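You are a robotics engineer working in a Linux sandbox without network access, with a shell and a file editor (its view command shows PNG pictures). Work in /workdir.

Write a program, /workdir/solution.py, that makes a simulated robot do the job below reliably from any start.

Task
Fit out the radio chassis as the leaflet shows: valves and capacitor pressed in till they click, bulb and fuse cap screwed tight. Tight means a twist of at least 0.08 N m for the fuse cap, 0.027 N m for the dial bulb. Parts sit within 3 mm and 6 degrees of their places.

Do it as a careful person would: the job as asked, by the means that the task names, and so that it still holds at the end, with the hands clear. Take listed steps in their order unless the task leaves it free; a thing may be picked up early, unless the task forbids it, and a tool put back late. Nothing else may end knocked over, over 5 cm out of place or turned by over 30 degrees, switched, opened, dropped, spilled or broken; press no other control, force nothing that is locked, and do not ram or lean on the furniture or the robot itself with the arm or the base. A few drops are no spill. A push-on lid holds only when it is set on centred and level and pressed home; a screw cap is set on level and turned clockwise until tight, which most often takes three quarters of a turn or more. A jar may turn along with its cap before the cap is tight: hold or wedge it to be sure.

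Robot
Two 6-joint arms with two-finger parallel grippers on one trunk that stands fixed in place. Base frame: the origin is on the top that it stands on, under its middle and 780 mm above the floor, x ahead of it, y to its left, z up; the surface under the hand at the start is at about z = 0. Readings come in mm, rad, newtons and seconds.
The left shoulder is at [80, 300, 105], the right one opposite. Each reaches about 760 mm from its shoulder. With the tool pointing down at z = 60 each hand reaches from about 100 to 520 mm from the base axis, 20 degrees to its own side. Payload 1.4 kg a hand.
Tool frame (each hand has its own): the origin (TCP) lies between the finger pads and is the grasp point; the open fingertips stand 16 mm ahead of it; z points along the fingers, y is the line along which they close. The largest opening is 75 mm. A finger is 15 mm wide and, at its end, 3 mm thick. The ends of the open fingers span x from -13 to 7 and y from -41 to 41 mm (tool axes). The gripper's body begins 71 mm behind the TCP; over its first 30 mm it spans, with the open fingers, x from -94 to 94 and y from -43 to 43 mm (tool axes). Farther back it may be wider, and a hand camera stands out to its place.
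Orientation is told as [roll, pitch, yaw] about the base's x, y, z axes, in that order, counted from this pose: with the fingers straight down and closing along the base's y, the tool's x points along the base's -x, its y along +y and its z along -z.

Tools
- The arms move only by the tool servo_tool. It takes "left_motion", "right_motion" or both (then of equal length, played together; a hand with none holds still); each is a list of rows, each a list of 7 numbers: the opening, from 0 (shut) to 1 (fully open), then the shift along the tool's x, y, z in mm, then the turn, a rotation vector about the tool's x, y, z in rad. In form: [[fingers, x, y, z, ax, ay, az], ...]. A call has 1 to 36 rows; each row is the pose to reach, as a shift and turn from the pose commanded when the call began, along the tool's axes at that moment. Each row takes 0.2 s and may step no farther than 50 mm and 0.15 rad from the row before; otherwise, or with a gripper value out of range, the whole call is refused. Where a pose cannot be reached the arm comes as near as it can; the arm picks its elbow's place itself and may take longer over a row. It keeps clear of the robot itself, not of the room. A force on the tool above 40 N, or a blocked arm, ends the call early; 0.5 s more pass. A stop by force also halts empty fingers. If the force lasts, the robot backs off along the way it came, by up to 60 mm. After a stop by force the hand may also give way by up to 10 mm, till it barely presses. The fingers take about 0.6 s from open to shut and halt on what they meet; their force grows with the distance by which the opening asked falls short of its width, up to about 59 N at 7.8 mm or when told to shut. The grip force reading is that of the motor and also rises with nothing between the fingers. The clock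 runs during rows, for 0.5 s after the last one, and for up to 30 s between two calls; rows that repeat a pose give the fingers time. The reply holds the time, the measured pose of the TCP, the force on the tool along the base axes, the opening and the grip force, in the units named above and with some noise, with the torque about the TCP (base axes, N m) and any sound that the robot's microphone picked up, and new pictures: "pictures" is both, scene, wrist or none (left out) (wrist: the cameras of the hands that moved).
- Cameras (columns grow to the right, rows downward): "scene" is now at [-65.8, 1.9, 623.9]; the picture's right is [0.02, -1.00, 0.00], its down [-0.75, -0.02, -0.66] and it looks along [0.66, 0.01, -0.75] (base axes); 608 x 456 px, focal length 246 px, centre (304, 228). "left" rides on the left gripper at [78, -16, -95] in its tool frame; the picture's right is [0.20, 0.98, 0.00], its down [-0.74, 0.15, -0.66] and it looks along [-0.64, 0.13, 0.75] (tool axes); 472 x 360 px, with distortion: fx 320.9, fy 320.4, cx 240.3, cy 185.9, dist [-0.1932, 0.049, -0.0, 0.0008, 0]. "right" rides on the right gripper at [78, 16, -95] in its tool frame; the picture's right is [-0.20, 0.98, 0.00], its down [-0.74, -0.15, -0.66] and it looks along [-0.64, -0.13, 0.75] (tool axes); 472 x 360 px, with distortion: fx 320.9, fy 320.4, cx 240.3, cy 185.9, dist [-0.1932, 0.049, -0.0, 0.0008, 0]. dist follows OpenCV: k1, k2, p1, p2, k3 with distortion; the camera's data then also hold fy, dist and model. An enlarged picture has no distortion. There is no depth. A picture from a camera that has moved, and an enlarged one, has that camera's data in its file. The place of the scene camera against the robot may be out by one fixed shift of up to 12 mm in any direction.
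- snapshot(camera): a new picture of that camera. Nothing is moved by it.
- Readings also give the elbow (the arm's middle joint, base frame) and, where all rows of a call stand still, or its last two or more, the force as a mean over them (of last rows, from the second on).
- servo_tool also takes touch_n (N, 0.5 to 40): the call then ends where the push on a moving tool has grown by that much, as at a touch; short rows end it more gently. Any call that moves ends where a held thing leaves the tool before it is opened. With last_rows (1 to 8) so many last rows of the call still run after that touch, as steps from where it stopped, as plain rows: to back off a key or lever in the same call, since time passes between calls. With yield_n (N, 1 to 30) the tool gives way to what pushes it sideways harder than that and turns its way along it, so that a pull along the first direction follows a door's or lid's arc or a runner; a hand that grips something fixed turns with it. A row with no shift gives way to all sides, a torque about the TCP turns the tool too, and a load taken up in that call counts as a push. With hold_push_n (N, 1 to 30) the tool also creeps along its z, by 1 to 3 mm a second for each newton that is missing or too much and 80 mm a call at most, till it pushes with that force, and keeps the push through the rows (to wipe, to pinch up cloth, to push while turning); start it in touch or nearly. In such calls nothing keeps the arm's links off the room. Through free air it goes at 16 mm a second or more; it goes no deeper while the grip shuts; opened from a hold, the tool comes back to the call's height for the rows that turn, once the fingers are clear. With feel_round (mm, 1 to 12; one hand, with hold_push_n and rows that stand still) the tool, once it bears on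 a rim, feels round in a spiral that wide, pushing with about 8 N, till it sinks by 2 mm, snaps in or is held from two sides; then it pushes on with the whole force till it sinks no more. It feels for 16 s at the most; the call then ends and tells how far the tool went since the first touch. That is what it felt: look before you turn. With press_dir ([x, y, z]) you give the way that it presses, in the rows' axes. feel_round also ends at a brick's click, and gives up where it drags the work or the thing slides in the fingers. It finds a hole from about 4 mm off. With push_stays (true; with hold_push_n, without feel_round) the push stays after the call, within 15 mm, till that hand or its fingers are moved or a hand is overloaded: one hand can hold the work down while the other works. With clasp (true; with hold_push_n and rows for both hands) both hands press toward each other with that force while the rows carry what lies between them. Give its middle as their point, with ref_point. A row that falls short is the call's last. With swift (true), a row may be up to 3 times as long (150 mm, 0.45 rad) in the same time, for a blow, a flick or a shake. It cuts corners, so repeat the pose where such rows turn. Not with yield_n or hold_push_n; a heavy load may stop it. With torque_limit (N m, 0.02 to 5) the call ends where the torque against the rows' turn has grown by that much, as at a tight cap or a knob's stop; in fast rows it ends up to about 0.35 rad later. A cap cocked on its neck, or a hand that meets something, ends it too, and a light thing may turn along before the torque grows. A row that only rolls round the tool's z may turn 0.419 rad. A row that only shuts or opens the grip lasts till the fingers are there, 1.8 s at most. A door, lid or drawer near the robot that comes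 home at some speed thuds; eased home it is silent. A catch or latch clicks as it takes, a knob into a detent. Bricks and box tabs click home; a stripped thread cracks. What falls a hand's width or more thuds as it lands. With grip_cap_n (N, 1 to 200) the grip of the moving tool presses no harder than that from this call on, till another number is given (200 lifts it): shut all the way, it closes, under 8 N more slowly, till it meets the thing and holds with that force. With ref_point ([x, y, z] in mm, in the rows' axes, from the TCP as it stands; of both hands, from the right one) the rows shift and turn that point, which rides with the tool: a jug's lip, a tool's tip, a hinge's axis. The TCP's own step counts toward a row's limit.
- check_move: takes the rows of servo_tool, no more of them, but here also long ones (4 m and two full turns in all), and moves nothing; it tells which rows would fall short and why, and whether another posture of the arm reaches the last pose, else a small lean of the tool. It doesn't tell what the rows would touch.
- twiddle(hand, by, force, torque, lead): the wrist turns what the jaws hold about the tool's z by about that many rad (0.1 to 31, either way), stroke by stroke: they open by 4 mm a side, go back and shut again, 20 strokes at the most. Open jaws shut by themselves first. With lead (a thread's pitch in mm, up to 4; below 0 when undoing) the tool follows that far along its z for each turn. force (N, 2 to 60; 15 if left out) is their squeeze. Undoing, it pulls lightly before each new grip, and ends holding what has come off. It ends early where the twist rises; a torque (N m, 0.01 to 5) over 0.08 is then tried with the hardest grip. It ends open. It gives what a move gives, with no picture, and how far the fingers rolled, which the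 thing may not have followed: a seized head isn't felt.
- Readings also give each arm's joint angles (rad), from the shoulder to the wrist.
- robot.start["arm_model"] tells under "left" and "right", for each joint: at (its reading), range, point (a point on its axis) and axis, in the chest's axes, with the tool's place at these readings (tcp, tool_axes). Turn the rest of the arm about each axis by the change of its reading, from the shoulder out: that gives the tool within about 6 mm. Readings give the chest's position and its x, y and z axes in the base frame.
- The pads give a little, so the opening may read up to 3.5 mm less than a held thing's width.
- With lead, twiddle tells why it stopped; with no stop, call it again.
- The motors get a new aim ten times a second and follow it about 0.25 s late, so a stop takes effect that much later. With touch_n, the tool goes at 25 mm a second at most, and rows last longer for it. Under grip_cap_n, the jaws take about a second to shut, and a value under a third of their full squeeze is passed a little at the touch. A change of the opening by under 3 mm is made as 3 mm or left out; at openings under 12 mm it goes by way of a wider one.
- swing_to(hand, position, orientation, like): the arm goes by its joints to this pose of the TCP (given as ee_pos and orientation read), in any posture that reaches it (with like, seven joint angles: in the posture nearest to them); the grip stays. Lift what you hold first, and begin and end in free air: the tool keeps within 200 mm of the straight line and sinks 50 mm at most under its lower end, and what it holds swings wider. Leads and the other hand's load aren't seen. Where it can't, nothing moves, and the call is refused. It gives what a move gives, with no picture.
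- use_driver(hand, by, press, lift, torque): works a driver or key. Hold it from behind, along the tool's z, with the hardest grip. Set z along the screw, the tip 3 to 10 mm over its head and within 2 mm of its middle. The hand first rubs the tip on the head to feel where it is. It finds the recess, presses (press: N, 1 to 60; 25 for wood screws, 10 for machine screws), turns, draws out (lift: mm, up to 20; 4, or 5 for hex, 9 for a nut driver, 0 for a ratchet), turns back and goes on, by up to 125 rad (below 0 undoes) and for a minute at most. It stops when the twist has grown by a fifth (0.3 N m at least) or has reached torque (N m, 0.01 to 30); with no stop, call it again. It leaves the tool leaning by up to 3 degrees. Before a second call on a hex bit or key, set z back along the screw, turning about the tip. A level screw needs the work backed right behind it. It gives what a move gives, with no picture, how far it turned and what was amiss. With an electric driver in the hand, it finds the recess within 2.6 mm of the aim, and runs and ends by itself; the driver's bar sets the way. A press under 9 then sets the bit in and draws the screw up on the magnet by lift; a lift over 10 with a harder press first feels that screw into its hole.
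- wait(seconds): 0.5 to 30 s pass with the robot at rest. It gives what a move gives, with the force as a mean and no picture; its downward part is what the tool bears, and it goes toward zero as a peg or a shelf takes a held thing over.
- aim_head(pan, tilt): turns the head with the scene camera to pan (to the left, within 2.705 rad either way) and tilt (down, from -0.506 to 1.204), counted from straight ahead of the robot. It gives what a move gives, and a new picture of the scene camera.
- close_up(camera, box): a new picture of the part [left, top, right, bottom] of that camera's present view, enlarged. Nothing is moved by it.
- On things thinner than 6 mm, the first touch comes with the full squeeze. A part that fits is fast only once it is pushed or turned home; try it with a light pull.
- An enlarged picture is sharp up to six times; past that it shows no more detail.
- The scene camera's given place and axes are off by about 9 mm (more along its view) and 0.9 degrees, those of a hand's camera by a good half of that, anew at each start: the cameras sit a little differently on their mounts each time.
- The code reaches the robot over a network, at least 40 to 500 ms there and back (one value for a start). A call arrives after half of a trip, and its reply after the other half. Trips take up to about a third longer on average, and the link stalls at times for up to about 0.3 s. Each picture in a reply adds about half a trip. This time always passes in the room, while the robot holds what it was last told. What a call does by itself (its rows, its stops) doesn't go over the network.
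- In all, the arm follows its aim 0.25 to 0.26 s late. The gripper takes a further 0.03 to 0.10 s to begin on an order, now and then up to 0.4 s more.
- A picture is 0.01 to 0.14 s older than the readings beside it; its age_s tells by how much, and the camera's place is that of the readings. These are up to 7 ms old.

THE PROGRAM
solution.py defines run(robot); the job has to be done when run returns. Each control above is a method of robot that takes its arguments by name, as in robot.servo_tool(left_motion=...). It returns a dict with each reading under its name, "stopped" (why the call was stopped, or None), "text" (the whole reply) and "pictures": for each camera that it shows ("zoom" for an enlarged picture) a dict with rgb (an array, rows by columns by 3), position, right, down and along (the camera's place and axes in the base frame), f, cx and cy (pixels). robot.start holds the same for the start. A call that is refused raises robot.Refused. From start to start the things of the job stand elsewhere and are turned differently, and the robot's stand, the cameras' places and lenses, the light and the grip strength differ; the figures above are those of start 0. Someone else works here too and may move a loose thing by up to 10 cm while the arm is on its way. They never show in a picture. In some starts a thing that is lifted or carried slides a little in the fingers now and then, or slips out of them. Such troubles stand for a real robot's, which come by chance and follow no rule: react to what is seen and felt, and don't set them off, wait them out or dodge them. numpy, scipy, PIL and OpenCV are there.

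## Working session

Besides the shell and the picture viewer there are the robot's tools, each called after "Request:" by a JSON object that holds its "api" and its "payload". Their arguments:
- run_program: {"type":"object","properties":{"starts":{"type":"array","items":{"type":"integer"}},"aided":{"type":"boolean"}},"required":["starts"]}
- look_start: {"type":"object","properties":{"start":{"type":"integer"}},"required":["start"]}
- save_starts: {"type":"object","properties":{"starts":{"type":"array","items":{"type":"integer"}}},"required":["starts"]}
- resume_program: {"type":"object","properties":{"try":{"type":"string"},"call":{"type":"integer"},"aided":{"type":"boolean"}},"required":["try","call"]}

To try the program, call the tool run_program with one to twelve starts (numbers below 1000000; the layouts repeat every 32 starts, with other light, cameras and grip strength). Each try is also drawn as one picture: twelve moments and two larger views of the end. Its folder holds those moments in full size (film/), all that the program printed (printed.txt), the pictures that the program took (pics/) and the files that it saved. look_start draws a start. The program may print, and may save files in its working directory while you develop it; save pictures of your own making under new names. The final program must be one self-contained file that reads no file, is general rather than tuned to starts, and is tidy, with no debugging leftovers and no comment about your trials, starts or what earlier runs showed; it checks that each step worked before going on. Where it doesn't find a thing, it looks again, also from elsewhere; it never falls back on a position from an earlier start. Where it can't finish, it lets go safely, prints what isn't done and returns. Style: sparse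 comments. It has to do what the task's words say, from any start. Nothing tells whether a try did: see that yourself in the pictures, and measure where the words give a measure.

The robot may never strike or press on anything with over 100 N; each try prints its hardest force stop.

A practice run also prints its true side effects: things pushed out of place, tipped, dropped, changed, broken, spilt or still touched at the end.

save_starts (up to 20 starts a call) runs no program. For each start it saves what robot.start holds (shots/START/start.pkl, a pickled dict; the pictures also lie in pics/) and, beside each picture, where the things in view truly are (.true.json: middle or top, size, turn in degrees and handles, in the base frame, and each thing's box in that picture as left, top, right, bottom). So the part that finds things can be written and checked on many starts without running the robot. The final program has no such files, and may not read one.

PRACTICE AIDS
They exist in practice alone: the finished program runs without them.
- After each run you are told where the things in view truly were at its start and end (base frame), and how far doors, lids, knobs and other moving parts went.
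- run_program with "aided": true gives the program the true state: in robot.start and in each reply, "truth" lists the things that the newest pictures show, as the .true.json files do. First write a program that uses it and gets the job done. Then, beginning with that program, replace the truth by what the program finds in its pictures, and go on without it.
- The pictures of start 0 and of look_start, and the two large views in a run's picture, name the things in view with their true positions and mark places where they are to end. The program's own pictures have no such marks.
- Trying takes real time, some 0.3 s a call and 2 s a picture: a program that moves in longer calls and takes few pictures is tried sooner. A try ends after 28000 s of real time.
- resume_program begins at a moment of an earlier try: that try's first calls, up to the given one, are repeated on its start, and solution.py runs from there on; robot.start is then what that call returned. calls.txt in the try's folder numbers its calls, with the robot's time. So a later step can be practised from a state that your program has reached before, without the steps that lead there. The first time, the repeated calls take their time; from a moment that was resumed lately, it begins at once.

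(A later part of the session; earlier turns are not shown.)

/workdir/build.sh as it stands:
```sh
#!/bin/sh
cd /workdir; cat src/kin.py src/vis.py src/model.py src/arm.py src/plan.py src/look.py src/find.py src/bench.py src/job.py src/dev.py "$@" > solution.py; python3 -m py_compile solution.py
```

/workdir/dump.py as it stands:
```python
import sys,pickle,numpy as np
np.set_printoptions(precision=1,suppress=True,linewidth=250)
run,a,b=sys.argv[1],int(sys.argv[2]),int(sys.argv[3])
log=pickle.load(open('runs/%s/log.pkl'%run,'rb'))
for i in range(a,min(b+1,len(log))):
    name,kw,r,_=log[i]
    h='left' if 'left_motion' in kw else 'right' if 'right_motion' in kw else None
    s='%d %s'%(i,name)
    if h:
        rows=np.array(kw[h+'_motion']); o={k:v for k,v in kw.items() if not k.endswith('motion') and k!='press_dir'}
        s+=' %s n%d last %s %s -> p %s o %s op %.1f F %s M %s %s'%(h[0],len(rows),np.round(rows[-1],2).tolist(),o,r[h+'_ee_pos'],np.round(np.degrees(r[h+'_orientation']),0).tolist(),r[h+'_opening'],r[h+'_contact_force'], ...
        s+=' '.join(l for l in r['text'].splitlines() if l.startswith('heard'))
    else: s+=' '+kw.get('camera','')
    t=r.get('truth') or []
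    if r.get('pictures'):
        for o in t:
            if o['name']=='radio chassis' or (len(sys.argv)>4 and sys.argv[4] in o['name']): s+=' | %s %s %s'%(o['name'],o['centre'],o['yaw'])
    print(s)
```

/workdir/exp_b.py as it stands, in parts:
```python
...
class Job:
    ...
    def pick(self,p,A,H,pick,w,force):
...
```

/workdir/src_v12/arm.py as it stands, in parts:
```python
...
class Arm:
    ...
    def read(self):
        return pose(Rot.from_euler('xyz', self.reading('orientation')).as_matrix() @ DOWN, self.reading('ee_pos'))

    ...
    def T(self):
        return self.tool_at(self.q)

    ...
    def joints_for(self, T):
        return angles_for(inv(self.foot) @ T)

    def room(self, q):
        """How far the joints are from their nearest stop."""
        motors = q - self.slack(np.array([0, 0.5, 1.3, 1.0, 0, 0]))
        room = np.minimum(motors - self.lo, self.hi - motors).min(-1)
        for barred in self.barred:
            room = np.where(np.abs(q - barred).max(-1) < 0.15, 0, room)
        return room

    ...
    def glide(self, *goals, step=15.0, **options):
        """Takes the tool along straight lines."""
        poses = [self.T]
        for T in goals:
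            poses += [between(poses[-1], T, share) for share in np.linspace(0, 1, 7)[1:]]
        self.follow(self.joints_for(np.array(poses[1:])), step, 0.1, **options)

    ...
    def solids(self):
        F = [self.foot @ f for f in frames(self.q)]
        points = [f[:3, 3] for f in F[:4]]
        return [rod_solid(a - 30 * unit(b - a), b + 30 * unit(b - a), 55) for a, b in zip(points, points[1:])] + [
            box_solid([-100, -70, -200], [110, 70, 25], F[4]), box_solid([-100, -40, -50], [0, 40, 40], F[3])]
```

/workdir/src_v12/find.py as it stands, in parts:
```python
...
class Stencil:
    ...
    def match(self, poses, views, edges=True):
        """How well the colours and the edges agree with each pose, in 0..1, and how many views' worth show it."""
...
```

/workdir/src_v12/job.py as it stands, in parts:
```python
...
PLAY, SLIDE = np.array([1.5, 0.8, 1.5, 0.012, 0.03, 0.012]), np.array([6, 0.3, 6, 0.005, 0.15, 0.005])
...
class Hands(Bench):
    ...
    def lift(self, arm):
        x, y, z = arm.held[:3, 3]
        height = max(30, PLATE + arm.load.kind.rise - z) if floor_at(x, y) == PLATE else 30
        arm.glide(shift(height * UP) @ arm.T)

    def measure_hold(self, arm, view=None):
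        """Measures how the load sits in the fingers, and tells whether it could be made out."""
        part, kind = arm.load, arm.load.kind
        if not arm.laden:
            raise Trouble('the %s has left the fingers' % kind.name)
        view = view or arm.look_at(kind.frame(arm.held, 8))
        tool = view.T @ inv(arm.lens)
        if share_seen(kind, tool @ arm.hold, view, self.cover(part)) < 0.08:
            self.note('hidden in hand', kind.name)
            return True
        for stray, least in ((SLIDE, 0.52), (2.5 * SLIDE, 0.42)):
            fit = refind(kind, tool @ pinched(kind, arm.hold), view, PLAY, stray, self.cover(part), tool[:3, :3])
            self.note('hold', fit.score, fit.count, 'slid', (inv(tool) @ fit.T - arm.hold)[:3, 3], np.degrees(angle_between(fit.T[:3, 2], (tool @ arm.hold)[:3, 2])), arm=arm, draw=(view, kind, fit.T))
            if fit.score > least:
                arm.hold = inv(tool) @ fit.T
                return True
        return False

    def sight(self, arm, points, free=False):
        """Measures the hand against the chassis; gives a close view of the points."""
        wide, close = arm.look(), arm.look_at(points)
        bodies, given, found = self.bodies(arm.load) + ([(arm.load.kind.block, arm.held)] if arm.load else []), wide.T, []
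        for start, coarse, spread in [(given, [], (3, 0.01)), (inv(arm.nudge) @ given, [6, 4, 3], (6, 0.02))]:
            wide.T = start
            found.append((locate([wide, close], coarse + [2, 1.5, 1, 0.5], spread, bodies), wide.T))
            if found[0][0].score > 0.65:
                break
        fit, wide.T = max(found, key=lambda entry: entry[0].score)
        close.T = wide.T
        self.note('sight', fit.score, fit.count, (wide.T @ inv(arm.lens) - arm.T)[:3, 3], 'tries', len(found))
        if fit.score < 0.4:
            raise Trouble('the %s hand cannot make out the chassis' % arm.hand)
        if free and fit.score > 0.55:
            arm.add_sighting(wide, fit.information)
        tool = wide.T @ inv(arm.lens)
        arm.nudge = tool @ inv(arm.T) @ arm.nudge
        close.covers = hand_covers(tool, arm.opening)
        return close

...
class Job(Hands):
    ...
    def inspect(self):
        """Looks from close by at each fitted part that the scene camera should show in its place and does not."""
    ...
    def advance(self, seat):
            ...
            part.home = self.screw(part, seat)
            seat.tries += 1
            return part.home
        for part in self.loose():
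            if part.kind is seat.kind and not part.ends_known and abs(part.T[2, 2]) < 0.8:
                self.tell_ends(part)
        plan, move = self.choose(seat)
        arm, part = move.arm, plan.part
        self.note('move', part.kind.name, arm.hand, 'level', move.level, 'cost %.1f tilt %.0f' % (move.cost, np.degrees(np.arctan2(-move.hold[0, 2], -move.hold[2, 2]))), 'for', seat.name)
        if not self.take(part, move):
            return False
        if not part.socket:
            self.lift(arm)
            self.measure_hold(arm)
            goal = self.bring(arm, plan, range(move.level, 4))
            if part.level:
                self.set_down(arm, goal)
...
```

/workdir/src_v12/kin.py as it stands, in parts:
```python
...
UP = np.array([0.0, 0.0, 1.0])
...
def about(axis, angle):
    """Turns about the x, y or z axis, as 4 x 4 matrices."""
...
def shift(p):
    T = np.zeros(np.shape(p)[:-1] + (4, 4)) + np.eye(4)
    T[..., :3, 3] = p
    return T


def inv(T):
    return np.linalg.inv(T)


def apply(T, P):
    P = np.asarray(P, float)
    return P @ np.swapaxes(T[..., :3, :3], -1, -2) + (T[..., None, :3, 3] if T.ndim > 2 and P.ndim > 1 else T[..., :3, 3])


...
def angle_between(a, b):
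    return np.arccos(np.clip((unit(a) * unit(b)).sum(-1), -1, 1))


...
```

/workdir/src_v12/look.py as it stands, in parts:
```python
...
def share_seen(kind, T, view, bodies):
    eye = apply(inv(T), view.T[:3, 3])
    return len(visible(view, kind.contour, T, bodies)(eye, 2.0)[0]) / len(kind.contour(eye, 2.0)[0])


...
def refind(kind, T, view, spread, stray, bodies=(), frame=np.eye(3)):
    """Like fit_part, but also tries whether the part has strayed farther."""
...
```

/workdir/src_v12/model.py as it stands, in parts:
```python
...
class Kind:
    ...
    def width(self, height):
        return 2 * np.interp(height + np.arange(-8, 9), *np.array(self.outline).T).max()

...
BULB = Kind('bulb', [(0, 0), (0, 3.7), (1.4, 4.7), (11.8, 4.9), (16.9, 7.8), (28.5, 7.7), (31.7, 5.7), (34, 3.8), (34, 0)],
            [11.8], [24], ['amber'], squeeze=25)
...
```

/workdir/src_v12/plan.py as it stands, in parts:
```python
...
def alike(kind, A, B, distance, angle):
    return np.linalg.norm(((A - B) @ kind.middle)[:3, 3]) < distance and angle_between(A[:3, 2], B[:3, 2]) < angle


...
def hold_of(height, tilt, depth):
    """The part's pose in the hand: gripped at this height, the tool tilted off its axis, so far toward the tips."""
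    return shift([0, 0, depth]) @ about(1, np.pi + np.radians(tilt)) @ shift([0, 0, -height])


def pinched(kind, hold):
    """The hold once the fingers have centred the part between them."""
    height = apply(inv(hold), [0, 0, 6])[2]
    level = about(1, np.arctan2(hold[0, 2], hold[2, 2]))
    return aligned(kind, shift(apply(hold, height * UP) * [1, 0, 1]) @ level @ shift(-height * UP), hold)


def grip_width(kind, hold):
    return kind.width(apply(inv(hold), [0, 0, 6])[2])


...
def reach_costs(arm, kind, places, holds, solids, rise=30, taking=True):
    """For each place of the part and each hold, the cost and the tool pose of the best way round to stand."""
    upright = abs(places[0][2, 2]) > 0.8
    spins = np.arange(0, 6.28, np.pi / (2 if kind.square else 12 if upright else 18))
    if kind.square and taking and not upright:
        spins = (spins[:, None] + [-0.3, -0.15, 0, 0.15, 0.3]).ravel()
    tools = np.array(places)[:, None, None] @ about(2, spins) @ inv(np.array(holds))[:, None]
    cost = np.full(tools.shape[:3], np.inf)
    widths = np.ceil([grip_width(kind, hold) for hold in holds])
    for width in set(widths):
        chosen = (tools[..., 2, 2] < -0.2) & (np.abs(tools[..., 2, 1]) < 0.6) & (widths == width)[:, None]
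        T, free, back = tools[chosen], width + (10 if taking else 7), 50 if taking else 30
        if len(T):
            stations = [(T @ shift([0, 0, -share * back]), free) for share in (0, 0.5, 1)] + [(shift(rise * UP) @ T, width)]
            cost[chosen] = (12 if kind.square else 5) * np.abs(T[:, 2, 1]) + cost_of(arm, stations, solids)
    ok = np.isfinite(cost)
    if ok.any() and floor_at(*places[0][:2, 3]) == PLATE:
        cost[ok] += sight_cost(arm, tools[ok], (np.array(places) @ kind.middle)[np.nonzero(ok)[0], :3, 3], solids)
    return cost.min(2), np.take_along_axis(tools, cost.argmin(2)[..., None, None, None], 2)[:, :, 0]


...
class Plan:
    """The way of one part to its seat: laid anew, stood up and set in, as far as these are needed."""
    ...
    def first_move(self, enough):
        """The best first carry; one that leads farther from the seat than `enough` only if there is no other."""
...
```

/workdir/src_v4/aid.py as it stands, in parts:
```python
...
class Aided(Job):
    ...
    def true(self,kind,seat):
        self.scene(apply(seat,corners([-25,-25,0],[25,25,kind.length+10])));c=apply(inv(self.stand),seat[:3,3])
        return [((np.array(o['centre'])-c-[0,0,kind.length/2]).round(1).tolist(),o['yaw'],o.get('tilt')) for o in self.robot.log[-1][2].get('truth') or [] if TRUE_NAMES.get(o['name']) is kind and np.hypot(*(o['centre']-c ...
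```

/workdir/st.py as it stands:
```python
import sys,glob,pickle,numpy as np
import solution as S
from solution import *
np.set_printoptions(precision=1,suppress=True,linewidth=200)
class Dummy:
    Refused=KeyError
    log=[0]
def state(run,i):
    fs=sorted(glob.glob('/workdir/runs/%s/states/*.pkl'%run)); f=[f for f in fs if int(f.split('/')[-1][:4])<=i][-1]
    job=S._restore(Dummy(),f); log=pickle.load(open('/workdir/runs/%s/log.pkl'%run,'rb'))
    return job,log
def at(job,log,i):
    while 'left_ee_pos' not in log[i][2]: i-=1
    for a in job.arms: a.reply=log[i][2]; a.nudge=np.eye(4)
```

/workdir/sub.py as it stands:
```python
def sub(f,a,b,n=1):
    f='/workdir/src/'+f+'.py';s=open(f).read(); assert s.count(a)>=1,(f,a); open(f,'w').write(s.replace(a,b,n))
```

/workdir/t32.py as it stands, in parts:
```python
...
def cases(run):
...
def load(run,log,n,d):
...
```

```bash
cd /workdir && cat > t34.py <<'EOF'
import pickle,numpy as np,collections
np.set_printoptions(precision=2,suppress=True,linewidth=200)
out=sum((pickle.load(open('tmp/t33_%d.pkl'%k,'rb')) for k in (0,1)),[])
print(collections.Counter(o[2] for o in out))
for run,n,kind,sc,rec in out:
    near=rec[0]; far=rec[1:]; ev=far[:,1]*(far[:,0]-0.5)
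    other=(far[:,2]>4)|(far[:,3]>6)
    if not other.any(): continue
    k=np.argmax(np.where(other,ev,-1e9)); j=np.argmax(np.where(other,far[:,0],-1e9))
    if far[j,0]>near[0]-0.0 or ev[k]>near[1]*(near[0]-0.5)-2: print(run,n,kind[:8],sc,'near',near[:2],'ev',far[k],'sc',far[j,:4])
EOF
./py t34.py
```

```text
Counter({'small valve': 111, 'large valve': 41, 'capacitor': 6, 'screening can': 5, 'bulb': 4, 'fuse': 2, 'red valve': 2})
024_start74 647 small va 0.64 near [ 0.64 68.  ] ev [ 0.63 72.    6.54  2.39 -2.17 -0.56 40.77] sc [ 0.63 72.    6.54  2.39]
024_start74 581 small va 0.61 near [ 0.62 71.  ] ev [ 0.6  76.    6.11  2.59 -2.14 -0.67 40.07] sc [ 0.6  76.    6.11  2.59]
024_start74 578 small va 0.61 near [ 0.58 72.  ] ev [ 0.57 70.   13.48  4.3  -1.46 -1.13 32.73] sc [ 0.57 70.   13.48  4.3 ]
025_start96 843 small va 0.58 near [ 0.62 86.  ] ev [ 0.64 75.    4.63  2.7  -1.97 -0.63 40.11] sc [ 0.64 75.    4.63  2.7 ]
025_start96 539 capacito 0.17 near [0.18 4.  ] ev [ 0.77 28.   13.03  7.08  0.4  -4.33 34.56] sc [ 0.77 28.   13.03  7.08]
025_start96 475 capacito 0.0 near [0. 0.] ev [ 0.71 20.   17.48  8.01  0.09  0.33 29.59] sc [ 0.71 20.   17.48  8.01]
026_start109 543 small va 0.65 near [ 0.64 83.  ] ev [ 0.68 75.    8.33  4.43 -1.51  0.68 38.99] sc [ 0.68 75.    8.33  4.43]
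029_start20 563 small va 0.64 near [ 0.63 91.  ] ev [ 0.67 79.    7.83  4.37 -1.38  0.82 37.03] sc [ 0.67 79.    7.83  4.37]
029_start28 593 small va 0.58 near [ 0.58 82.  ] ev [ 0.56 72.   14.51  6.81 -1.41  1.01 32.  ] sc [ 0.56 72.   14.51  6.81]
029_start28 372 large va 0.54 near [  0.54 155.  ] ev [ 0.58 96.   26.44  0.89 -6.17 -2.25 22.72] sc [ 0.62 62.   21.98 22.79]
029_start52 555 small va 0.63 near [ 0.62 87.  ] ev [ 0.66 71.    7.17  3.63 -2.13  0.43 38.75] sc [ 0.66 71.    7.17  3.63]
029_start52 210 fuse 0.65 near [ 0.66 70.  ] ev [ 0.59 66.    4.17  3.33  0.47  0.24 33.85] sc [ 0.66 22.   27.53 25.58]
029_start52 111 bulb 0.65 near [ 0.67 49.  ] ev [ 0.67 60.   12.23  2.22  0.81  9.7  15.89] sc [ 0.67 60.   12.23  2.22]
029_start52 91 bulb 0.64 near [ 0.64 51.  ] ev [ 0.62 64.    4.31  1.17 -5.56  1.47 22.41] sc [ 0.68 36.    4.46 25.72]
029_start60 368 large va 0.55 near [  0.55 226.  ] ev [  0.57 161.     7.11  11.14  -0.93  -1.26  55.1 ] sc [  0.57 161.     7.11  11.14]
024_start70 667 small va 0.58 near [ 0.59 76.  ] ev [ 0.59 52.    4.03  9.87 -3.89 -0.32 48.87] sc [ 0.59 52.    4.03  9.87]
024_start70 598 small va 0.6 near [ 0.59 78.  ] ev [ 0.65 73.    5.28  2.26 -2.33  0.91 40.34] sc [ 0.65 73.    5.28  2.26]
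024_start77 576 small va 0.63 near [ 0.64 76.  ] ev [ 0.64 69.    5.62  2.56 -2.26  0.69 42.4 ] sc [ 0.64 69.    5.62  2.56]
024_start77 573 small va 0.61 near [ 0.61 72.  ] ev [ 0.64 73.    4.47  1.63 -2.37  0.78 43.09] sc [ 0.64 73.    4.47  1.63]
024_start97 697 small va 0.55 near [  0.55 197.  ] ev [ 0.62 48.   37.5  25.41  1.73  0.15 74.45] sc [ 0.62 48.   37.5  25.41]
024_start97 646 small va 0.61 near [ 0.6 75. ] ev [ 0.64 64.    6.49  3.01 -1.79  1.   40.4 ] sc [ 0.64 64.    6.49  3.01]
024_start97 582 small va 0.61 near [ 0.61 84.  ] ev [ 0.64 79.    5.28  2.18 -3.06  0.8  39.5 ] sc [ 0.64 79.    5.28  2.18]
024_start99 725 small va 0.59 near [ 0.59 88.  ] ev [ 0.61 81.    4.58  1.37 -3.35  0.75 39.71] sc [ 0.61 81.    4.58  1.37]
024_start99 722 small va 0.55 near [ 0.56 82.  ] ev [ 0.63 74.    6.13  2.62 -3.01  1.1  37.52] sc [ 0.63 74.    6.13  2.62]
024_start99 704 small va 0.31 near [  0.3 142. ] ev [ 0.48 56.   28.74 31.8   3.34 -0.72  3.45] sc [ 0.48 56.   28.74 31.8 ]
024_start99 591 small va 0.58 near [ 0.57 72.  ] ev [ 0.65 73.    5.18  1.76 -2.46  1.01 40.03] sc [ 0.65 73.    5.18  1.76]
024_start99 94 bulb 0.6 near [ 0.6 42. ] ev [ 0.57 57.    5.02  1.47 -4.43  0.53 23.24] sc [ 0.62 33.    5.9  24.9 ]
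025_start102 540 small va 0.64 near [ 0.65 86.  ] ev [ 0.65 82.    4.68  1.33 -2.41  0.69 40.98] sc [ 0.65 82.    4.68  1.33]
025_start102 537 small va 0.57 near [ 0.57 91.  ] ev [ 0.61 76.    6.42  3.26 -2.09  1.13 38.84] sc [ 0.61 76.    6.42  3.26]
025_start104 611 small va 0.62 near [ 0.66 77.  ] ev [ 0.68 66.    8.19  2.13 -2.04  0.56 36.48] sc [ 0.68 66.    8.19  2.13]
025_start104 89 bulb 0.0 near [0.13 4.  ] ev [ 0.    0.   25.7  25.69 -4.6  -0.82 46.69] sc [ 0.34 22.   12.68  0.37]
025_start78 470 small va 0.62 near [ 0.61 94.  ] ev [ 0.65 91.    4.36  1.41 -2.03  0.49 41.7 ] sc [ 0.65 91.    4.36  1.41]
026_start106 695 small va 0.54 near [ 0.54 86.  ] ev [ 0.61 73.    8.43  4.39 -1.41 -0.71 40.19] sc [ 0.61 73.    8.43  4.39]
026_start106 561 small va 0.56 near [ 0.56 87.  ] ev [ 0.58 71.    5.16  4.   -2.02 -0.61 42.9 ] sc [ 0.58 71.    5.16  4.  ]
026_start106 558 small va 0.58 near [ 0.57 88.  ] ev [ 0.6  66.    8.4   4.99 -1.15 -0.97 38.86] sc [ 0.6  66.    8.4   4.99]
026_start108 566 small va 0.64 near [ 0.63 70.  ] ev [ 0.69 64.    4.88  1.79 -2.63  0.97 40.9 ] sc [ 0.69 64.    4.88  1.79]
026_start128 623 small va 0.62 near [ 0.65 72.  ] ev [ 0.66 74.    6.33  2.64 -2.61 -0.76 39.92] sc [ 0.66 74.    6.33  2.64]
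026_start128 555 small va 0.58 near [ 0.62 67.  ] ev [ 0.69 75.    6.14  2.02 -2.19  0.58 39.87] sc [ 0.69 75.    6.14  2.02]
029_start30 503 small va 0.55 near [ 0.54 88.  ] ev [ 0.57 68.    4.89  3.65 -2.15 -0.32 42.39] sc [ 0.57 68.    4.89  3.65]
029_start58 507 capacito 0.57 near [  0.59 100.  ] ev [  0.82  47.    22.81   3.38  -3.21 -13.03 -13.71] sc [ 0.82 47.   22.81  3.38]
029_start58 505 capacito 0.57 near [  0.53 110.  ] ev [  0.64  74.    19.41   2.31  -1.05 -10.94   0.2 ] sc [ 0.64 74.   19.41  2.31]
029_start58 503 capacito 0.45 near [  0.39 153.  ] ev [  0.48 100.    25.     1.85  -8.29 -22.35   9.  ] sc [  0.48 100.    25.     1.85]
029_start58 501 capacito 0.53 near [  0.51 118.  ] ev [  0.64 235.    43.3   21.33   1.15   2.99  72.34] sc [  0.64 235.    43.3   21.33]
029_start62 707 small va 0.63 near [ 0.62 80.  ] ev [ 0.64 72.    5.75  2.88 -1.74  0.72 41.78] sc [ 0.64 72.    5.75  2.88]
029_start62 577 small va 0.6 near [ 0.61 76.  ] ev [ 0.62 67.    5.84  2.79 -1.86 -0.71 40.55] sc [ 0.62 67.    5.84  2.79]
```

```bash
cd /workdir && cat > t35.py <<'EOF'
from st import *
import inspect
src=inspect.getsource(S.reach_costs)
variants={'base':src,'snug7':src.replace('(10 if taking else 7)','7'),'snug5':src.replace('(10 if taking else 7)','5'),'fine':src.replace('else 18','else 36'),
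 'roll':src.replace('< 0.6','< 0.8')}
for run,i in [('029_start62',84),('029_start62',126),('029_start62',165),('029_start30',85)]:
    job,log=state(run,i+1); b=[p for p in job.parts if p.kind is BULB][0]; c=job.clutter[0]
    for a in job.arms: a.partner=[]
    print(run,i,b.middle,b.T[:3,2]*10,b.level)
    for name,code in variants.items():
        exec(code,vars(S)); out=[]
        for give in (0,12):
            c.give=give; m=Plan(job.arms,b,job.seats[0].at(5.5),job.solids(b)).first_move(2)
            out.append(m and (m.arm.hand,m.level,round(float(m.cost),1),'tilt %.0f'%np.degrees(np.arctan2(-m.hold[0,2],-m.hold[2,2])),'roll %.2f'%m.pick[2,1],'room %.2f'%m.arm.room(m.arm.joints_for(m.pick))))
        print('   ',name,out)
EOF
./py t35.py; sed -n '/^class Clutter/,/^def /p' src/find.py
```

```text
029_start62 84 [  61.7 -389.4    8.3] [9.6 2.7 0.1] 3
    base [None, None]
    snug7 [('right', 2, 13.8, 'tilt 100', 'roll 0.22', 'room 0.63'), ('right', 2, 13.8, 'tilt 100', 'roll 0.22', 'room 0.63')]
    snug5 [('right', 2, 12.8, 'tilt 90', 'roll 0.05', 'room 0.48'), ('right', 2, 12.8, 'tilt 90', 'roll 0.05', 'room 0.48')]
    fine [('right', 2, 13.4, 'tilt 90', 'roll 0.31', 'room 0.31'), ('right', 2, 13.4, 'tilt 90', 'roll 0.31', 'room 0.31')]
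    roll [None, None]
029_start62 126 [  61.4 -389.2    8.3] [ 9.7  2.6 -0.2] 3
    base [None, None]
    snug7 [('right', 2, 14.4, 'tilt 110', 'roll 0.22', 'room 0.84'), ('right', 2, 14.4, 'tilt 110', 'roll 0.22', 'room 0.84')]
    snug5 [('right', 2, 13.1, 'tilt 125', 'roll 0.05', 'room 0.67'), ('right', 2, 13.1, 'tilt 125', 'roll 0.05', 'room 0.67')]
    fine [None, ('right', 2, 14.3, 'tilt 90', 'roll 0.31', 'room 0.29')]
    roll [None, None]
029_start62 165 [  61.4 -389.4    8.1] [9.6 2.7 0.2] 3
    base [('right', 2, 14.8, 'tilt 100', 'roll 0.22', 'room 0.64'), ('right', 2, 14.8, 'tilt 100', 'roll 0.22', 'room 0.64')]
    snug7 [('right', 2, 13.7, 'tilt 100', 'roll 0.22', 'room 0.64'), ('right', 2, 13.7, 'tilt 100', 'roll 0.22', 'room 0.64')]
    snug5 [('right', 2, 12.7, 'tilt 90', 'roll 0.05', 'room 0.50'), ('right', 2, 12.7, 'tilt 90', 'roll 0.05', 'room 0.50')]
    fine [('right', 2, 13.9, 'tilt 90', 'roll 0.31', 'room 0.32'), ('right', 2, 13.9, 'tilt 90', 'roll 0.31', 'room 0.32')]
    roll [('right', 2, 14.8, 'tilt 100', 'roll 0.22', 'room 0.64'), ('right', 2, 14.8, 'tilt 100', 'roll 0.22', 'room 0.64')]
029_start30 85 [  61.8 -389.4    8. ] [9.6 2.7 0.1] 3
    base [('right', 2, 16.1, 'tilt 90', 'roll 0.34', 'room 0.28'), ('right', 2, 16.1, 'tilt 90', 'roll 0.34', 'room 0.28')]
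    snug7 [('right', 2, 13.9, 'tilt 110', 'roll 0.17', 'room 0.90'), ('right', 2, 13.9, 'tilt 110', 'roll 0.17', 'room 0.90')]
    snug5 [('right', 2, 12.6, 'tilt 100', 'roll -0.00', 'room 0.74'), ('right', 2, 12.6, 'tilt 100', 'roll -0.00', 'room 0.74')]
    fine [('right', 2, 16.1, 'tilt 90', 'roll 0.34', 'room 0.28'), ('right', 2, 16.1, 'tilt 90', 'roll 0.34', 'room 0.28')]
    roll [('right', 2, 16.1, 'tilt 90', 'roll 0.34', 'room 0.28'), ('right', 2, 16.1, 'tilt 90', 'roll 0.34', 'room 0.28')]
class Clutter:
    """Whatever else stands on the table: the room that no view shows bare table through."""

    LO, HI, STEP = np.array([-250, -700, 2.5]), np.array([290, 650, 163]), 5.0

    def __init__(self, views, feet):
        shape = ((self.HI - self.LO) // self.STEP + 1).astype(int)
        free, foreign = np.zeros((2, *shape), np.uint8)
        xy = grid(self.LO[:2], self.HI[:2], self.STEP)
        bare = [cv2.morphologyEx(view.bare.astype(np.uint8), cv2.MORPH_OPEN, np.ones((3, 3))) > 0 for view in views]

        def votes(view, mask, z):
            P = apply(inv(view.T), np.c_[xy, np.full(len(xy), z)])
            row, column, seen = Stencil.places(view, P, 0)
            return (mask[row, column] & (seen > 0)).reshape(shape[:2])

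        _, labels, stats, _ = cv2.connectedComponentsWithStats((sum(votes(v, b, 0) for v, b in zip(views, bare)) > 1).astype(np.uint8))
        top = np.zeros(shape[:2], np.uint8)
        cv2.fillPoly(top, [cv2.convexHull(cv2.findNonZero((labels == 1 + stats[1:, 4].argmax()).astype(np.uint8)))], 1)
        for view, mask in zip(views, bare):
            ends = view.on_plane(grid([0, 0], [view.h - 1, view.w - 1], 1)[:, ::-1], 0).reshape(view.h, view.w, 3)
            cells = np.clip((ends[..., :2] - self.LO[:2]) / self.STEP + 0.5, 0, shape[:2] - 1).astype(int)
            strange = ~mask & (top[cells[..., 0], cells[..., 1]] > 0) & (view.depth >= view.depth.max())
            for k in range(shape[2]):
                free[..., k] += votes(view, mask, self.LO[2] + k * self.STEP)
                foreign[..., k] += votes(view, strange, self.LO[2] + k * self.STEP)
        taken = (foreign > 1) & (foreign > 4 * free)
        # what is low on the board is shadow
        taken[..., :6] = np.where((floor_at(*xy.T) > 0).reshape(shape[0], -1, 1), taken[..., 2:7].all(2, keepdims=True), taken[..., :6])
        taken &= (np.linalg.norm(xy[:, None] - feet, axis=2).min(1) > 120).reshape(shape[0], -1, 1)
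        taken = ndimage.binary_opening(np.logical_and.accumulate(taken, 2), np.ones((2, 2, 1)))
        self.heights = taken.sum(2) * self.STEP  # DEV
        self.field = (ndimage.distance_transform_edt(~taken, self.STEP) - self.STEP / 2).astype(np.float32)
        self.give = 0.0

    def distance(self, P):
        inside = np.clip(P, self.LO, self.HI - 1)
        near = ndimage.map_coordinates(self.field, np.moveaxis((inside - self.LO) / self.STEP, -1, 0), order=1, mode='nearest')
        return near + np.linalg.norm(P - inside, axis=-1) + self.give
```

```bash
cd /workdir && cat > t36.py <<'EOF'
import re,glob,collections,numpy as np
sc=collections.defaultdict(list)
for f in sorted(glob.glob('runs/02[3-9]_start*/notes.txt')):
    kind=None; last=None
    for l in open(f):
        m=re.match(r'\d+ move (.*) (left|right) level',l)
        if m: kind=m.group(1)
        m=re.match(r'(\d+) hold (\S+) (\d+) slid \[(.*?)\] (\S+)',l)
        if m:
            v=np.array(m.group(4).split(),float)
            sc[kind].append((float(m.group(2)),f[6:8]+':'+f.split('start')[1].split('/')[0]+':'+m.group(1),int(m.group(3)),v.round().astype(int).tolist(),round(float(m.group(5)))))
for k,v in sc.items():
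    s=np.array([x[0] for x in v]); print(k,len(s),np.percentile(s,[0.5,1,5,25,50]).round(2),' '.join('%.2f/%d'%(x[0],x[2]) for x in sorted(v)[:6]))
    print('    big',' '.join('%s %.2f %s %d;'%(x[1],x[0],x[3],x[4]) for x in v if np.linalg.norm(x[3])>9 and ':58:' not in x[1])[:600])
EOF
./py t36.py
```

```text
bulb 316 [0.4  0.64 0.75 0.84 0.88] 0.00/0 0.13/4 0.60/43 0.64/52 0.65/50 0.69/46
    big 
fuse 207 [0.65 0.65 0.7  0.75 0.77] 0.65/53 0.65/70 0.65/70 0.67/74 0.67/73 0.68/70
    big 
fuse cap 237 [0.74 0.76 0.78 0.81 0.83] 0.73/73 0.74/77 0.76/74 0.76/76 0.76/72 0.76/80
    big 
large valve 250 [0.54 0.56 0.61 0.66 0.7 ] 0.54/269 0.54/162 0.55/235 0.58/265 0.58/288 0.58/367
    big 
capacitor 388 [0.16 0.4  0.79 0.84 0.86] 0.00/0 0.00/0 0.17/4 0.17/4 0.43/117 0.43/152
    big 
red valve 253 [0.66 0.69 0.78 0.85 0.87] 0.64/114 0.65/115 0.67/112 0.71/174 0.74/107 0.74/87
    big 
small valve 1060 [0.54 0.56 0.61 0.69 0.73] 0.31/138 0.31/138 0.52/81 0.53/93 0.53/198 0.54/88
    big 
screening can 786 [0.65 0.66 0.7  0.75 0.78] 0.56/197 0.61/202 0.63/250 0.64/200 0.65/202 0.65/244
    big 
copper coil 255 [0.76 0.78 0.82 0.86 0.89] 0.73/110 0.76/101 0.76/111 0.79/76 0.79/95 0.79/106
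    big 29:60:842 0.89 [2, -1, 15] 4;
silver coil 279 [0.69 0.7  0.74 0.83 0.87] 0.67/98 0.69/94 0.69/101 0.70/91 0.71/110 0.71/112
    big 
```

```bash
cd /workdir && grep -H 'TROUBLE' runs/02[0-9]_start*/notes.txt | grep -v 'does not get there' | sed 's/runs\///; s/\/notes.txt//' | cut -c1-130; grep -H Setback runs/02[78]_*/printed.txt | cut -c6-140
```

```text
022_start32:761 TROUBLE the screening can does not go into its socket
022_start42:822 TROUBLE the silver coil cannot be got at
022_start42:864 TROUBLE the silver coil cannot be got at
022_start42:905 TROUBLE the silver coil cannot be got at
022_start42:947 TROUBLE the silver coil cannot be got at
022_start42:988 TROUBLE the silver coil cannot be got at
022_start42:1029 TROUBLE the silver coil cannot be got at
022_start42:1071 TROUBLE the silver coil cannot be got at
022_start42:1112 TROUBLE the silver coil cannot be got at
022_start43:347 TROUBLE no place to set the fuse cap down
022_start43:348 TROUBLE no place to set the fuse cap down
022_start43:349 TROUBLE no place to set the fuse cap down
022_start43:350 TROUBLE no place to set the fuse cap down
022_start43:351 TROUBLE no place to set the fuse cap down
022_start45:605 TROUBLE no small valve was found
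023_start70:107 TROUBLE the bulb is not where it was
023_start70:229 TROUBLE no bulb was found
023_start70:350 TROUBLE no bulb was found
023_start71:493 TROUBLE the small valve is not where it was
023_start76:363 TROUBLE the capacitor is not where it was
023_start79:377 TROUBLE the capacitor is not where it was
024_start70:107 TROUBLE the bulb is not where it was
024_start77:680 TROUBLE no small valve was found
024_start96:386 TROUBLE 34 is not a number from 1 to 30
024_start96:439 TROUBLE 34 is not a number from 1 to 30
024_start96:492 TROUBLE 34 is not a number from 1 to 30
024_start96:549 TROUBLE 34 is not a number from 1 to 30
024_start96:602 TROUBLE 34 is not a number from 1 to 30
024_start96:655 TROUBLE 34 is not a number from 1 to 30
024_start97:421 TROUBLE test
024_start97:859 TROUBLE test
024_start97:868 TROUBLE the copper coil had to be set down at a slant
024_start98:932 TROUBLE no screening can was found
024_start98:1055 TROUBLE no screening can was found
024_start98:1178 TROUBLE no screening can was found
024_start99:407 TROUBLE the left arm was stopped: stopped in row 6 (left hand): the held thing left the tool; the commanded pose i
025_start101:756 TROUBLE a part has popped out of its socket
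025_start103:377 TROUBLE the right arm was stopped: stopped in row 5 (right hand): the held thing left the tool; the commanded pos
025_start104:411 TROUBLE the left arm was stopped: stopped in row 5 (left hand): the held thing left the tool; the commanded pose 
025_start77:388 TROUBLE the capacitor is not where it was
025_start96:475 TROUBLE the capacitor cannot be made out in the fingers
025_start96:539 TROUBLE the capacitor cannot be made out in the fingers
026_start106:232 TROUBLE the fuse cap is not where it was
026_start108:451 TROUBLE the small valve is not where it was
029_start20:409 TROUBLE the left arm was stopped: stopped in row 5 (left hand): the held thing left the tool; the commanded pose i
029_start52:389 TROUBLE the capacitor is not where it was
029_start58:420 TROUBLE the right arm was stopped: stopped in row 6 (right hand): the held thing left the tool; the commanded pose
029_start62:85 TROUBLE the bulb cannot be got at
029_start62:127 TROUBLE the bulb cannot be got at
027_start18/printed.txt:Setback with the fuse: the fuse is not where it was
027_start20/printed.txt:Setback with the screening can: the left arm does not get there
028_start25/printed.txt:Setback with the capacitor: the right arm was stopped: stopped in row 5 (right hand): the held thing left the t
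028_start27/printed.txt:Setback with the bulb: the bulb is not where it was
028_start28/printed.txt:Setback with the capacitor: the right arm was stopped: stopped in row 15 (right hand): the held thing left the 
028_start28/printed.txt:Setback with the capacitor: the capacitor is not where it was
028_start30/printed.txt:Setback with the bulb: the bulb cannot be got at
```

```bash
cd /workdir && for e in 024_start99:407 025_start103:377 025_start104:411 029_start20:409 029_start58:420; do r=${e%:*}; n=${e#*:}; echo "== $e"; awk -v n=$n '$1>=n-16 && $1<=n' runs/$r/notes.txt | grep -v flip | cut -c1-150 | tail -5; done; grep -h 'move capacitor' runs/02[4569]_start*/notes.txt | awk '{print $6,$10}' | sort | uniq -c
```

```text
== 024_start99:407
397 move capacitor left level 0 cost 0.8 tilt 30 for capacitor
401 confirm capacitor 0.9 245 moved [-1.46  0.72  0.98] 0.52
403 at [-0.55 -1.38  0.68] | F [-2.1, 7.1, -0.3] M [0.02, 0.04, -0.02] o 41.2 g 0  
406 hold 0.92 190 slid [ 0.01  0.   -0.31] 0.37 | F [-0.1, 2.7, -3.5] M [-0.09, -0.02, 0.0] o 28.7 g 53  
407 TROUBLE the left arm was stopped: stopped in row 6 (left hand): the held thing left the tool; the commanded pose is now the measured one
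== 025_start103:377
371 inspect large valve large valve 0.73 390 [0.13 0.41 0.41] 0.01
371 move capacitor right level 2 cost 7.7 tilt 110 for capacitor
373 confirm capacitor 0.85 203 moved [1.23 1.58 0.37] 1.08
375 at [-0.88  2.24  0.18] | F [-0.6, -0.4, 1.7] M [0.02, 0.08, 0.04] o 40.6 g 0  
377 TROUBLE the right arm was stopped: stopped in row 5 (right hand): the held thing left the tool; the commanded pose is now the measured one
== 025_start104:411
402 down [0.15 0.92 2.3 ] [ 0.  1. -0.] | F [0.1, -1.3, 1.3] M [-0.04, 0.01, 0.04] o 28.8 g 55  
404 move capacitor left level 1 cost 4.3 tilt -48 for capacitor
407 confirm capacitor 0.85 250 moved [-1.21  0.06  2.87] 0.59
409 at [0.21 0.4  0.43] | F [-1.0, 4.6, 2.0] M [-0.06, -0.03, -0.09] o 40.7 g 0  
411 TROUBLE the left arm was stopped: stopped in row 5 (left hand): the held thing left the tool; the commanded pose is now the measured one
== 029_start20:409
398 down [ 0.32 -0.95  1.92] [-0.  1. -0.] | F [-0.6, 0.3, 3.6] M [-0.12, 0.08, -0.03] o 29.0 g 51  
400 move capacitor left level 1 cost 3.8 tilt -48 for capacitor
405 confirm capacitor 0.91 249 moved [-0.69  0.37  1.95] 0.8
407 at [-0.57 -0.68 -0.1 ] | F [0.7, 3.3, 1.0] M [0.03, 0.02, -0.04] o 40.9 g 0  
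409 TROUBLE the left arm was stopped: stopped in row 5 (left hand): the held thing left the tool; the commanded pose is now the measured one
== 029_start58:420
412 move capacitor right level 2 cost 7.4 tilt 100 for capacitor
414 confirm capacitor 0.91 203 moved [-0.41  1.17  1.04] 0.15
416 at [-1.63  1.44 -1.95] | F [4.9, -2.0, 3.0] M [0.05, -0.01, 0.0] o 41.3 g 0  
419 hold 0.82 164 slid [-0.09 -0.23 -0.53] 0.6 | F [-1.4, 1.0, -2.5] M [0.01, -0.07, 0.03] o 28.9 g 50  
420 TROUBLE the right arm was stopped: stopped in row 6 (right hand): the held thing left the tool; the commanded pose is now the measured one
     17 0 20
     19 0 30
     30 1 -48
      3 1 -55
      1 1 55
      2 1 62
      1 2 -100
      2 2 -80
      4 2 -90
      2 2 100
      7 2 110
      3 2 125
      1 2 70
      2 2 80
      1 2 90
```

```bash
cd /workdir && cat > ed1.py <<'EOF'
from sub import sub
sub('job','''        arm.glide(shift(height * UP) @ arm.T)

''','''        tool = shift(height * UP) @ arm.T
        if arm.room(arm.joints_for(tool)) > 0.02:
            arm.glide(tool)

''')
old=open('src/job.py').read()
a=old.index("        tool = view.T @ inv(arm.lens)\n        if share_seen(kind, tool @ arm.hold"); b=old.index("    def sight(self")
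sub('job',old[a:b],'''        tool, hold, cover = view.T @ inv(arm.lens), pinched(kind, arm.hold), self.cover(part)
        if share_seen(kind, tool @ arm.hold, view, cover) < 0.08:
            self.note('hidden in hand', kind.name)
            return True
        fit = refind(kind, tool @ hold, view, PLAY, SLIDE, cover, tool[:3, :3])
        if fit.score < 0.65:
            fits = [refind(kind, tool @ start, view, PLAY, SLIDE, cover, tool[:3, :3]) for start in slipped(hold)]
            far = max(fits, key=lambda fit: fit.evidence)
            self.note('far', fit.score, fit.count, far.score, far.count, apply(inv(far.T) @ tool, [0, 0, 6]))
            if far.score > fit.score + 0.05 and far.evidence > max(fit.evidence, 0) + 10:
                fit = far
        self.note('hold', fit.score, fit.count, 'slid', (inv(tool) @ fit.T - arm.hold)[:3, 3], np.degrees(angle_between(fit.T[:3, 2], (tool @ arm.hold)[:3, 2])), arm=arm, draw=(view, kind, fit.T))
        if fit.score < (0.42 if alike(kind, fit.T, tool @ hold, 5, 0.1) else kind.usual - 0.15):
            return False
        arm.hold = inv(tool) @ fit.T
        return True

''')
sub('plan','''def grip_width(kind, hold):
    return kind.width(apply(inv(hold), [0, 0, 6])[2])
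''','''def slipped(hold):
    """The holds after slides along the part's axis and swings about the pads."""
    return [shift(6 * UP) @ about(1, swing) @ shift(-6 * UP) @ hold @ shift(way * UP)
            for way in (-28, -14, 0, 14, 28) for swing in (-0.45, 0, 0.45) if way or swing]


def grip_height(hold):
    return apply(inv(hold), [0, 0, 6])[2]


def grip_width(kind, hold):
    return kind.width(grip_height(hold))
''')
sub('plan','''    height = apply(inv(hold), [0, 0, 6])[2]
''','''    height = grip_height(hold)
''')
EOF
./py ed1.py && ./build.sh && cat > t37.py <<'EOF'
from t32 import *
rng=np.random.default_rng(int(sys.argv[1])); pad=shift(6*UP)
def new(kind,hold,v,tool,cover):
    fit=refind(kind,tool@hold,v,PLAY,SLIDE,cover,tool[:3,:3])
    if fit.score<0.65:
        far=max((refind(kind,tool@s,v,PLAY,SLIDE,cover,tool[:3,:3]) for s in slipped(hold)),key=lambda f:f.evidence)
        if far.score>fit.score+0.05 and far.evidence>max(fit.evidence,0)+10: fit=far
    return None if fit.score<(0.42 if alike(kind,fit.T,tool@hold,5,0.1) else kind.usual-0.15) else fit
def old(kind,hold,v,tool,cover):
    for stray,least in ((SLIDE,0.52),(2.5*SLIDE,0.42)):
        fit=refind(kind,tool@hold,v,PLAY,stray,cover,tool[:3,:3])
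        if fit.score>least: return fit
tab=collections.defaultdict(collections.Counter); t0=time.time()
for run in ['029_start%d'%k for k in ((20,28,30,52) if sys.argv[1]=='0' else (60,62,58,20))]:
    for run,log,n,d,sc in cases(run):
        if sc<0.58 or rng.random()>(0.9 if d['kind']=='capacitor' else 0.16) or time.time()-t0>520: continue
        kind,v,tool,cover=load(run,log,n,d); true=inv(tool)@d['T']
        way=rng.uniform(6,min(30,0.5*kind.length)); swing=rng.normal()*0.2
        hold=pinched(kind,pad@about(1,swing)@inv(pad)@true@shift([rng.normal()*2,0,way]))
        for name,f in (('old',old),('new',new)):
            fit=f(kind,hold,v,tool,cover)
            tab[kind.name][name+(' none' if fit is None else ' ok' if alike(kind,fit.T,d['T'],4,0.08) else ' near' if alike(kind,fit.T,d['T'],9,0.15) else ' FALSE')]+=1
for k in sorted(tab): print(k,sorted(tab[k].items()))
if sys.argv[1]=='1':
  for run,log,n,d,sc in cases('029_start58'):
    if n in (501,503,505,507):
        kind,v,tool,cover=load(run,log,n,d); fit=new(kind,hold_of(48,30,6),v,tool,cover)
        print(n,fit and (fit.score,fit.count,apply(inv(fit.T)@tool,[0,0,6])))
EOF
(./py t37.py 0 > tmp/o0 2>&1 & ./py t37.py 1 > tmp/o1 2>&1; wait); cat tmp/o0 tmp/o1
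```

```text
bulb [('new ok', 2), ('old ok', 2)]
capacitor [('new near', 2), ('new ok', 37), ('old FALSE', 10), ('old near', 6), ('old ok', 23)]
copper coil [('new near', 1), ('new ok', 2), ('old FALSE', 2), ('old near', 1)]
fuse [('new near', 2), ('new ok', 2), ('old near', 2), ('old ok', 2)]
fuse cap [('new ok', 4), ('old ok', 4)]
large valve [('new ok', 5), ('old ok', 5)]
red valve [('new ok', 7), ('old FALSE', 2), ('old near', 3), ('old ok', 2)]
screening can [('new ok', 10), ('old ok', 10)]
silver coil [('new FALSE', 1), ('new ok', 3), ('old FALSE', 1), ('old ok', 3)]
small valve [('new FALSE', 2), ('new near', 1), ('new ok', 13), ('old FALSE', 4), ('old near', 4), ('old ok', 8)]
bulb [('new FALSE', 3), ('new near', 1), ('new ok', 2), ('old FALSE', 3), ('old near', 1), ('old ok', 2)]
capacitor [('new near', 2), ('new ok', 30), ('old FALSE', 4), ('old near', 6), ('old ok', 22)]
copper coil [('new near', 1), ('new ok', 3), ('old FALSE', 1), ('old near', 1), ('old ok', 2)]
fuse cap [('new ok', 3), ('old near', 1), ('old ok', 2)]
red valve [('new ok', 4), ('old FALSE', 1), ('old ok', 3)]
screening can [('new ok', 11), ('old none', 1), ('old ok', 10)]
silver coil [('new near', 1), ('new ok', 5), ('old near', 2), ('old ok', 4)]
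small valve [('new FALSE', 1), ('new near', 1), ('new ok', 17), ('old FALSE', 2), ('old near', 4), ('old ok', 13)]
507 None
505 None
503 None
501 (np.float64(0.8642087407587439), 227, array([ 0.5,  0.1, 74.2]))
```

```bash
cd /workdir && cat t30.py; ./py t30.py 2>&1 | cut -c1-200 | tail -40
```

```text
from st import *
def rd(r,h): return pose(Rot.from_euler('xyz',r[h+'_orientation']).as_matrix()@DOWN,r[h+'_ee_pos'])
E=[]
for d in sorted(glob.glob('runs/02[4569]_start*')):
    log=pickle.load(open(d+'/log.pkl','rb')); last={}
    for i,(name,kw,r,_) in enumerate(log):
        if name!='servo_tool' or not isinstance(r,dict): continue
        h='left' if 'left_motion' in kw else 'right'; rows=np.array(kw[h+'_motion'])
        if h in last and len(kw)==1 and not r['stopped'] and np.abs(rows[-1,1:]).max()>0 and len(rows)!=32:
            e=twist_of(inv(rd(last[h],h)@shifted(rows[-1,1:]))@rd(r,h))
            E.append((np.linalg.norm(e[:3]),np.linalg.norm(e[3:]),np.linalg.norm(rows[-1,1:4]),np.linalg.norm(r[h+'_contact_force']),d[5:],i,len(rows),log[i-1][0],[k for k in log[i-1][1] if 'motion' not in k and k not in('box','camera')]))
        last[h]=r
a=np.array([e[:4] for e in E]); np.set_printoptions(precision=3)
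print(len(a),np.percentile(a[:,0],[50,90,99,99.9]),np.percentile(a[:,1],[50,90,99,99.9]))
for key in (0,1):
    for e in sorted(E,key=lambda e:-e[key])[:14]: print('%.1f %.3f way %.0f F %.0f'%e[:4],*e[4:])
    print()
12591 [ 1.794  3.638  5.741 28.151] [0.007 0.015 0.022 0.033]
50.1 0.448 way 305 F 4 029_start58 508 16 close_up []
38.7 0.151 way 491 F 5 026_start128 825 17 servo_tool []
32.6 0.178 way 26 F 20 029_start58 506 7 close_up []
30.0 0.000 way 30 F 2 029_start58 510 5 servo_tool []
30.0 0.000 way 30 F 3 029_start58 511 5 servo_tool []
30.0 0.001 way 30 F 3 029_start58 509 5 servo_tool []
30.0 0.000 way 30 F 2 029_start58 514 5 servo_tool []
30.0 0.000 way 30 F 3 029_start58 516 5 servo_tool []
29.9 0.002 way 30 F 3 029_start58 512 5 servo_tool []
29.5 0.115 way 35 F 12 029_start58 504 6 close_up []
29.2 0.002 way 30 F 3 029_start58 513 5 servo_tool []
29.0 0.010 way 30 F 4 029_start58 515 5 servo_tool []
28.9 0.020 way 37 F 10 026_start128 734 5 close_up []
27.6 0.121 way 50 F 4 024_start96 494 8 servo_tool []

50.1 0.448 way 305 F 4 029_start58 508 16 close_up []
32.6 0.178 way 26 F 20 029_start58 506 7 close_up []
38.7 0.151 way 491 F 5 026_start128 825 17 servo_tool []
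27.6 0.121 way 50 F 4 024_start96 494 8 servo_tool []
29.5 0.115 way 35 F 12 029_start58 504 6 close_up []
24.0 0.101 way 50 F 7 024_start96 551 8 servo_tool []
25.4 0.100 way 50 F 3 024_start96 604 8 servo_tool []
25.7 0.097 way 50 F 1 024_start96 657 8 servo_tool []
24.9 0.096 way 50 F 5 024_start96 388 8 servo_tool []
23.1 0.090 way 50 F 4 024_start96 441 8 servo_tool []
23.1 0.084 way 295 F 8 029_start58 502 13 close_up []
5.4 0.042 way 161 F 4 025_start101 232 15 close_up []
1.9 0.036 way 2 F 7 026_start106 368 11 servo_tool []
5.8 0.031 way 50 F 3 026_start110 259 8 servo_tool []
```

```bash
cd /workdir && awk '($1>=726 && $1<=742) || ($1>=815 && $1<=832)' runs/026_start128/notes.txt | cut -c1-170; ./py dump.py 026_start128 732 736 | cut -c1-260;  ./py dump.py 026_start128 823 827 | cut -c1-260
```

```text
726 sight 0.81 850 [-0.08 -0.42 -1.55] tries 1
726 EXAMINE 0.83 308 [ 0.06 -0.85  0.12] [0. 0.] true [ 0.5 -0.  -0.5] -151.0 0
726 DONE screening can middle
730 inspect large valve large valve 0.73 387 [0.07 0.14 0.37] 0.01
730 inspect capacitor capacitor 0.85 219 [ 0.02 -0.3   0.92] 0.01
730 inspect red valve red valve 0.82 149 [0.06 0.04 0.27] 0.01
730 inspect screening can left 0.8 328 [-0.18 -0.49  0.49] 0.01
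730 inspect screening can middle 0.8 329 [-0.31  0.54  0.58] 0.01
730 inspect small valve right 0.75 229 [-0.03 -0.27  0.37] 0.01
730 move screening can right level 1 cost 6.8 tilt -55 for right
733 flip -32.97
733 confirm screening can 0.79 330 moved [-2.19 -1.67  0.73] 0.78
734 TROUBLE the right arm does not get there
821 survey 14 copper coil 0.11 [-107. -255.   37.] [ 0. -0.  1.]; screening can 0.02 [-154.  230.   17.] [-1. -0.  0.]; silver coil -0.02 [-163.  418.   14.] [-0.8  0.6  
823 move screening can right level 1 cost 8.0 tilt -48 for right
825 TROUBLE the right arm does not get there
732 servo_tool r n12 last [0.6, 240.07, 184.32, 81.27, -0.06, 0.02, -0.1] {} -> p [199.1, 236.6, 63.4] o [13.0, -34.0, -3.0] op 44.4 F [-0.5, -9.3, -1.3] M [0.01, 0.0, 0.02] 
733 close_up right | radio chassis [384.0, 20.0, 59.0] -90.0
734 servo_tool r n5 last [0.6, 2.25, -6.22, 36.15, 0.0, 0.02, 0.0] {} -> p [199.8, 236.8, 54.4] o [14.0, -32.0, -3.0] op 44.4 F [0.0, 8.3, 5.3] M [-0.02, 0.33, 0.05] 
735 servo_tool r n13 last [0.6, -262.15, -255.15, -122.25, 0.1, -0.06, 0.11] {} -> p [376.4, -49.9, 246.9] o [11.0, -35.0, -12.0] op 44.4 F [-0.8, -0.5, -3.4] M [0.02, -0.09, -0.06] 
736 servo_tool r n12 last [0.6, -10.09, -306.67, -132.63, 0.26, -0.11, 0.05] {} -> p [280.8, -366.8, 309.9] o [-1.0, -41.0, -17.0] op 44.4 F [0.4, 1.8, -3.3] M [-0.02, -0.07, -0.1] 
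823 close_up scene | radio chassis [384.0, 20.0, 59.0] -90.0
824 servo_tool r n18 last [0.6, -53.16, 266.03, 62.02, -0.14, -0.06, 0.38] {} -> p [427.0, -136.9, 296.8] o [26.0, -39.0, -44.0] op 44.4 F [1.4, 0.5, 2.8] M [-0.02, 0.11, 0.07] 
825 servo_tool r n17 last [0.6, 472.97, 128.28, -23.61, -0.27, 0.2, -0.44] {} -> p [237.7, 209.6, 55.0] o [14.0, -43.0, -11.0] op 44.4 F [2.7, -4.3, 1.4] M [0.04, 0.29, 0.22] 
826 servo_tool r n12 last [0.6, -257.78, -233.07, -52.04, 0.14, 0.07, 0.07] {} -> p [381.4, -60.7, 217.4] o [11.0, -38.0, -17.0] op 44.4 F [3.5, 4.0, 4.1] M [0.02, -0.07, -0.05] 
827 servo_tool r n12 last [0.6, -48.45, -298.57, -138.78, 0.2, -0.06, -0.01] {} -> p [280.2, -366.6, 313.9] o [-1.0, -41.0, -16.0] op 44.4 F [0.8, 0.9, 3.5] M [-0.01, -0.05, -0.03] 
```

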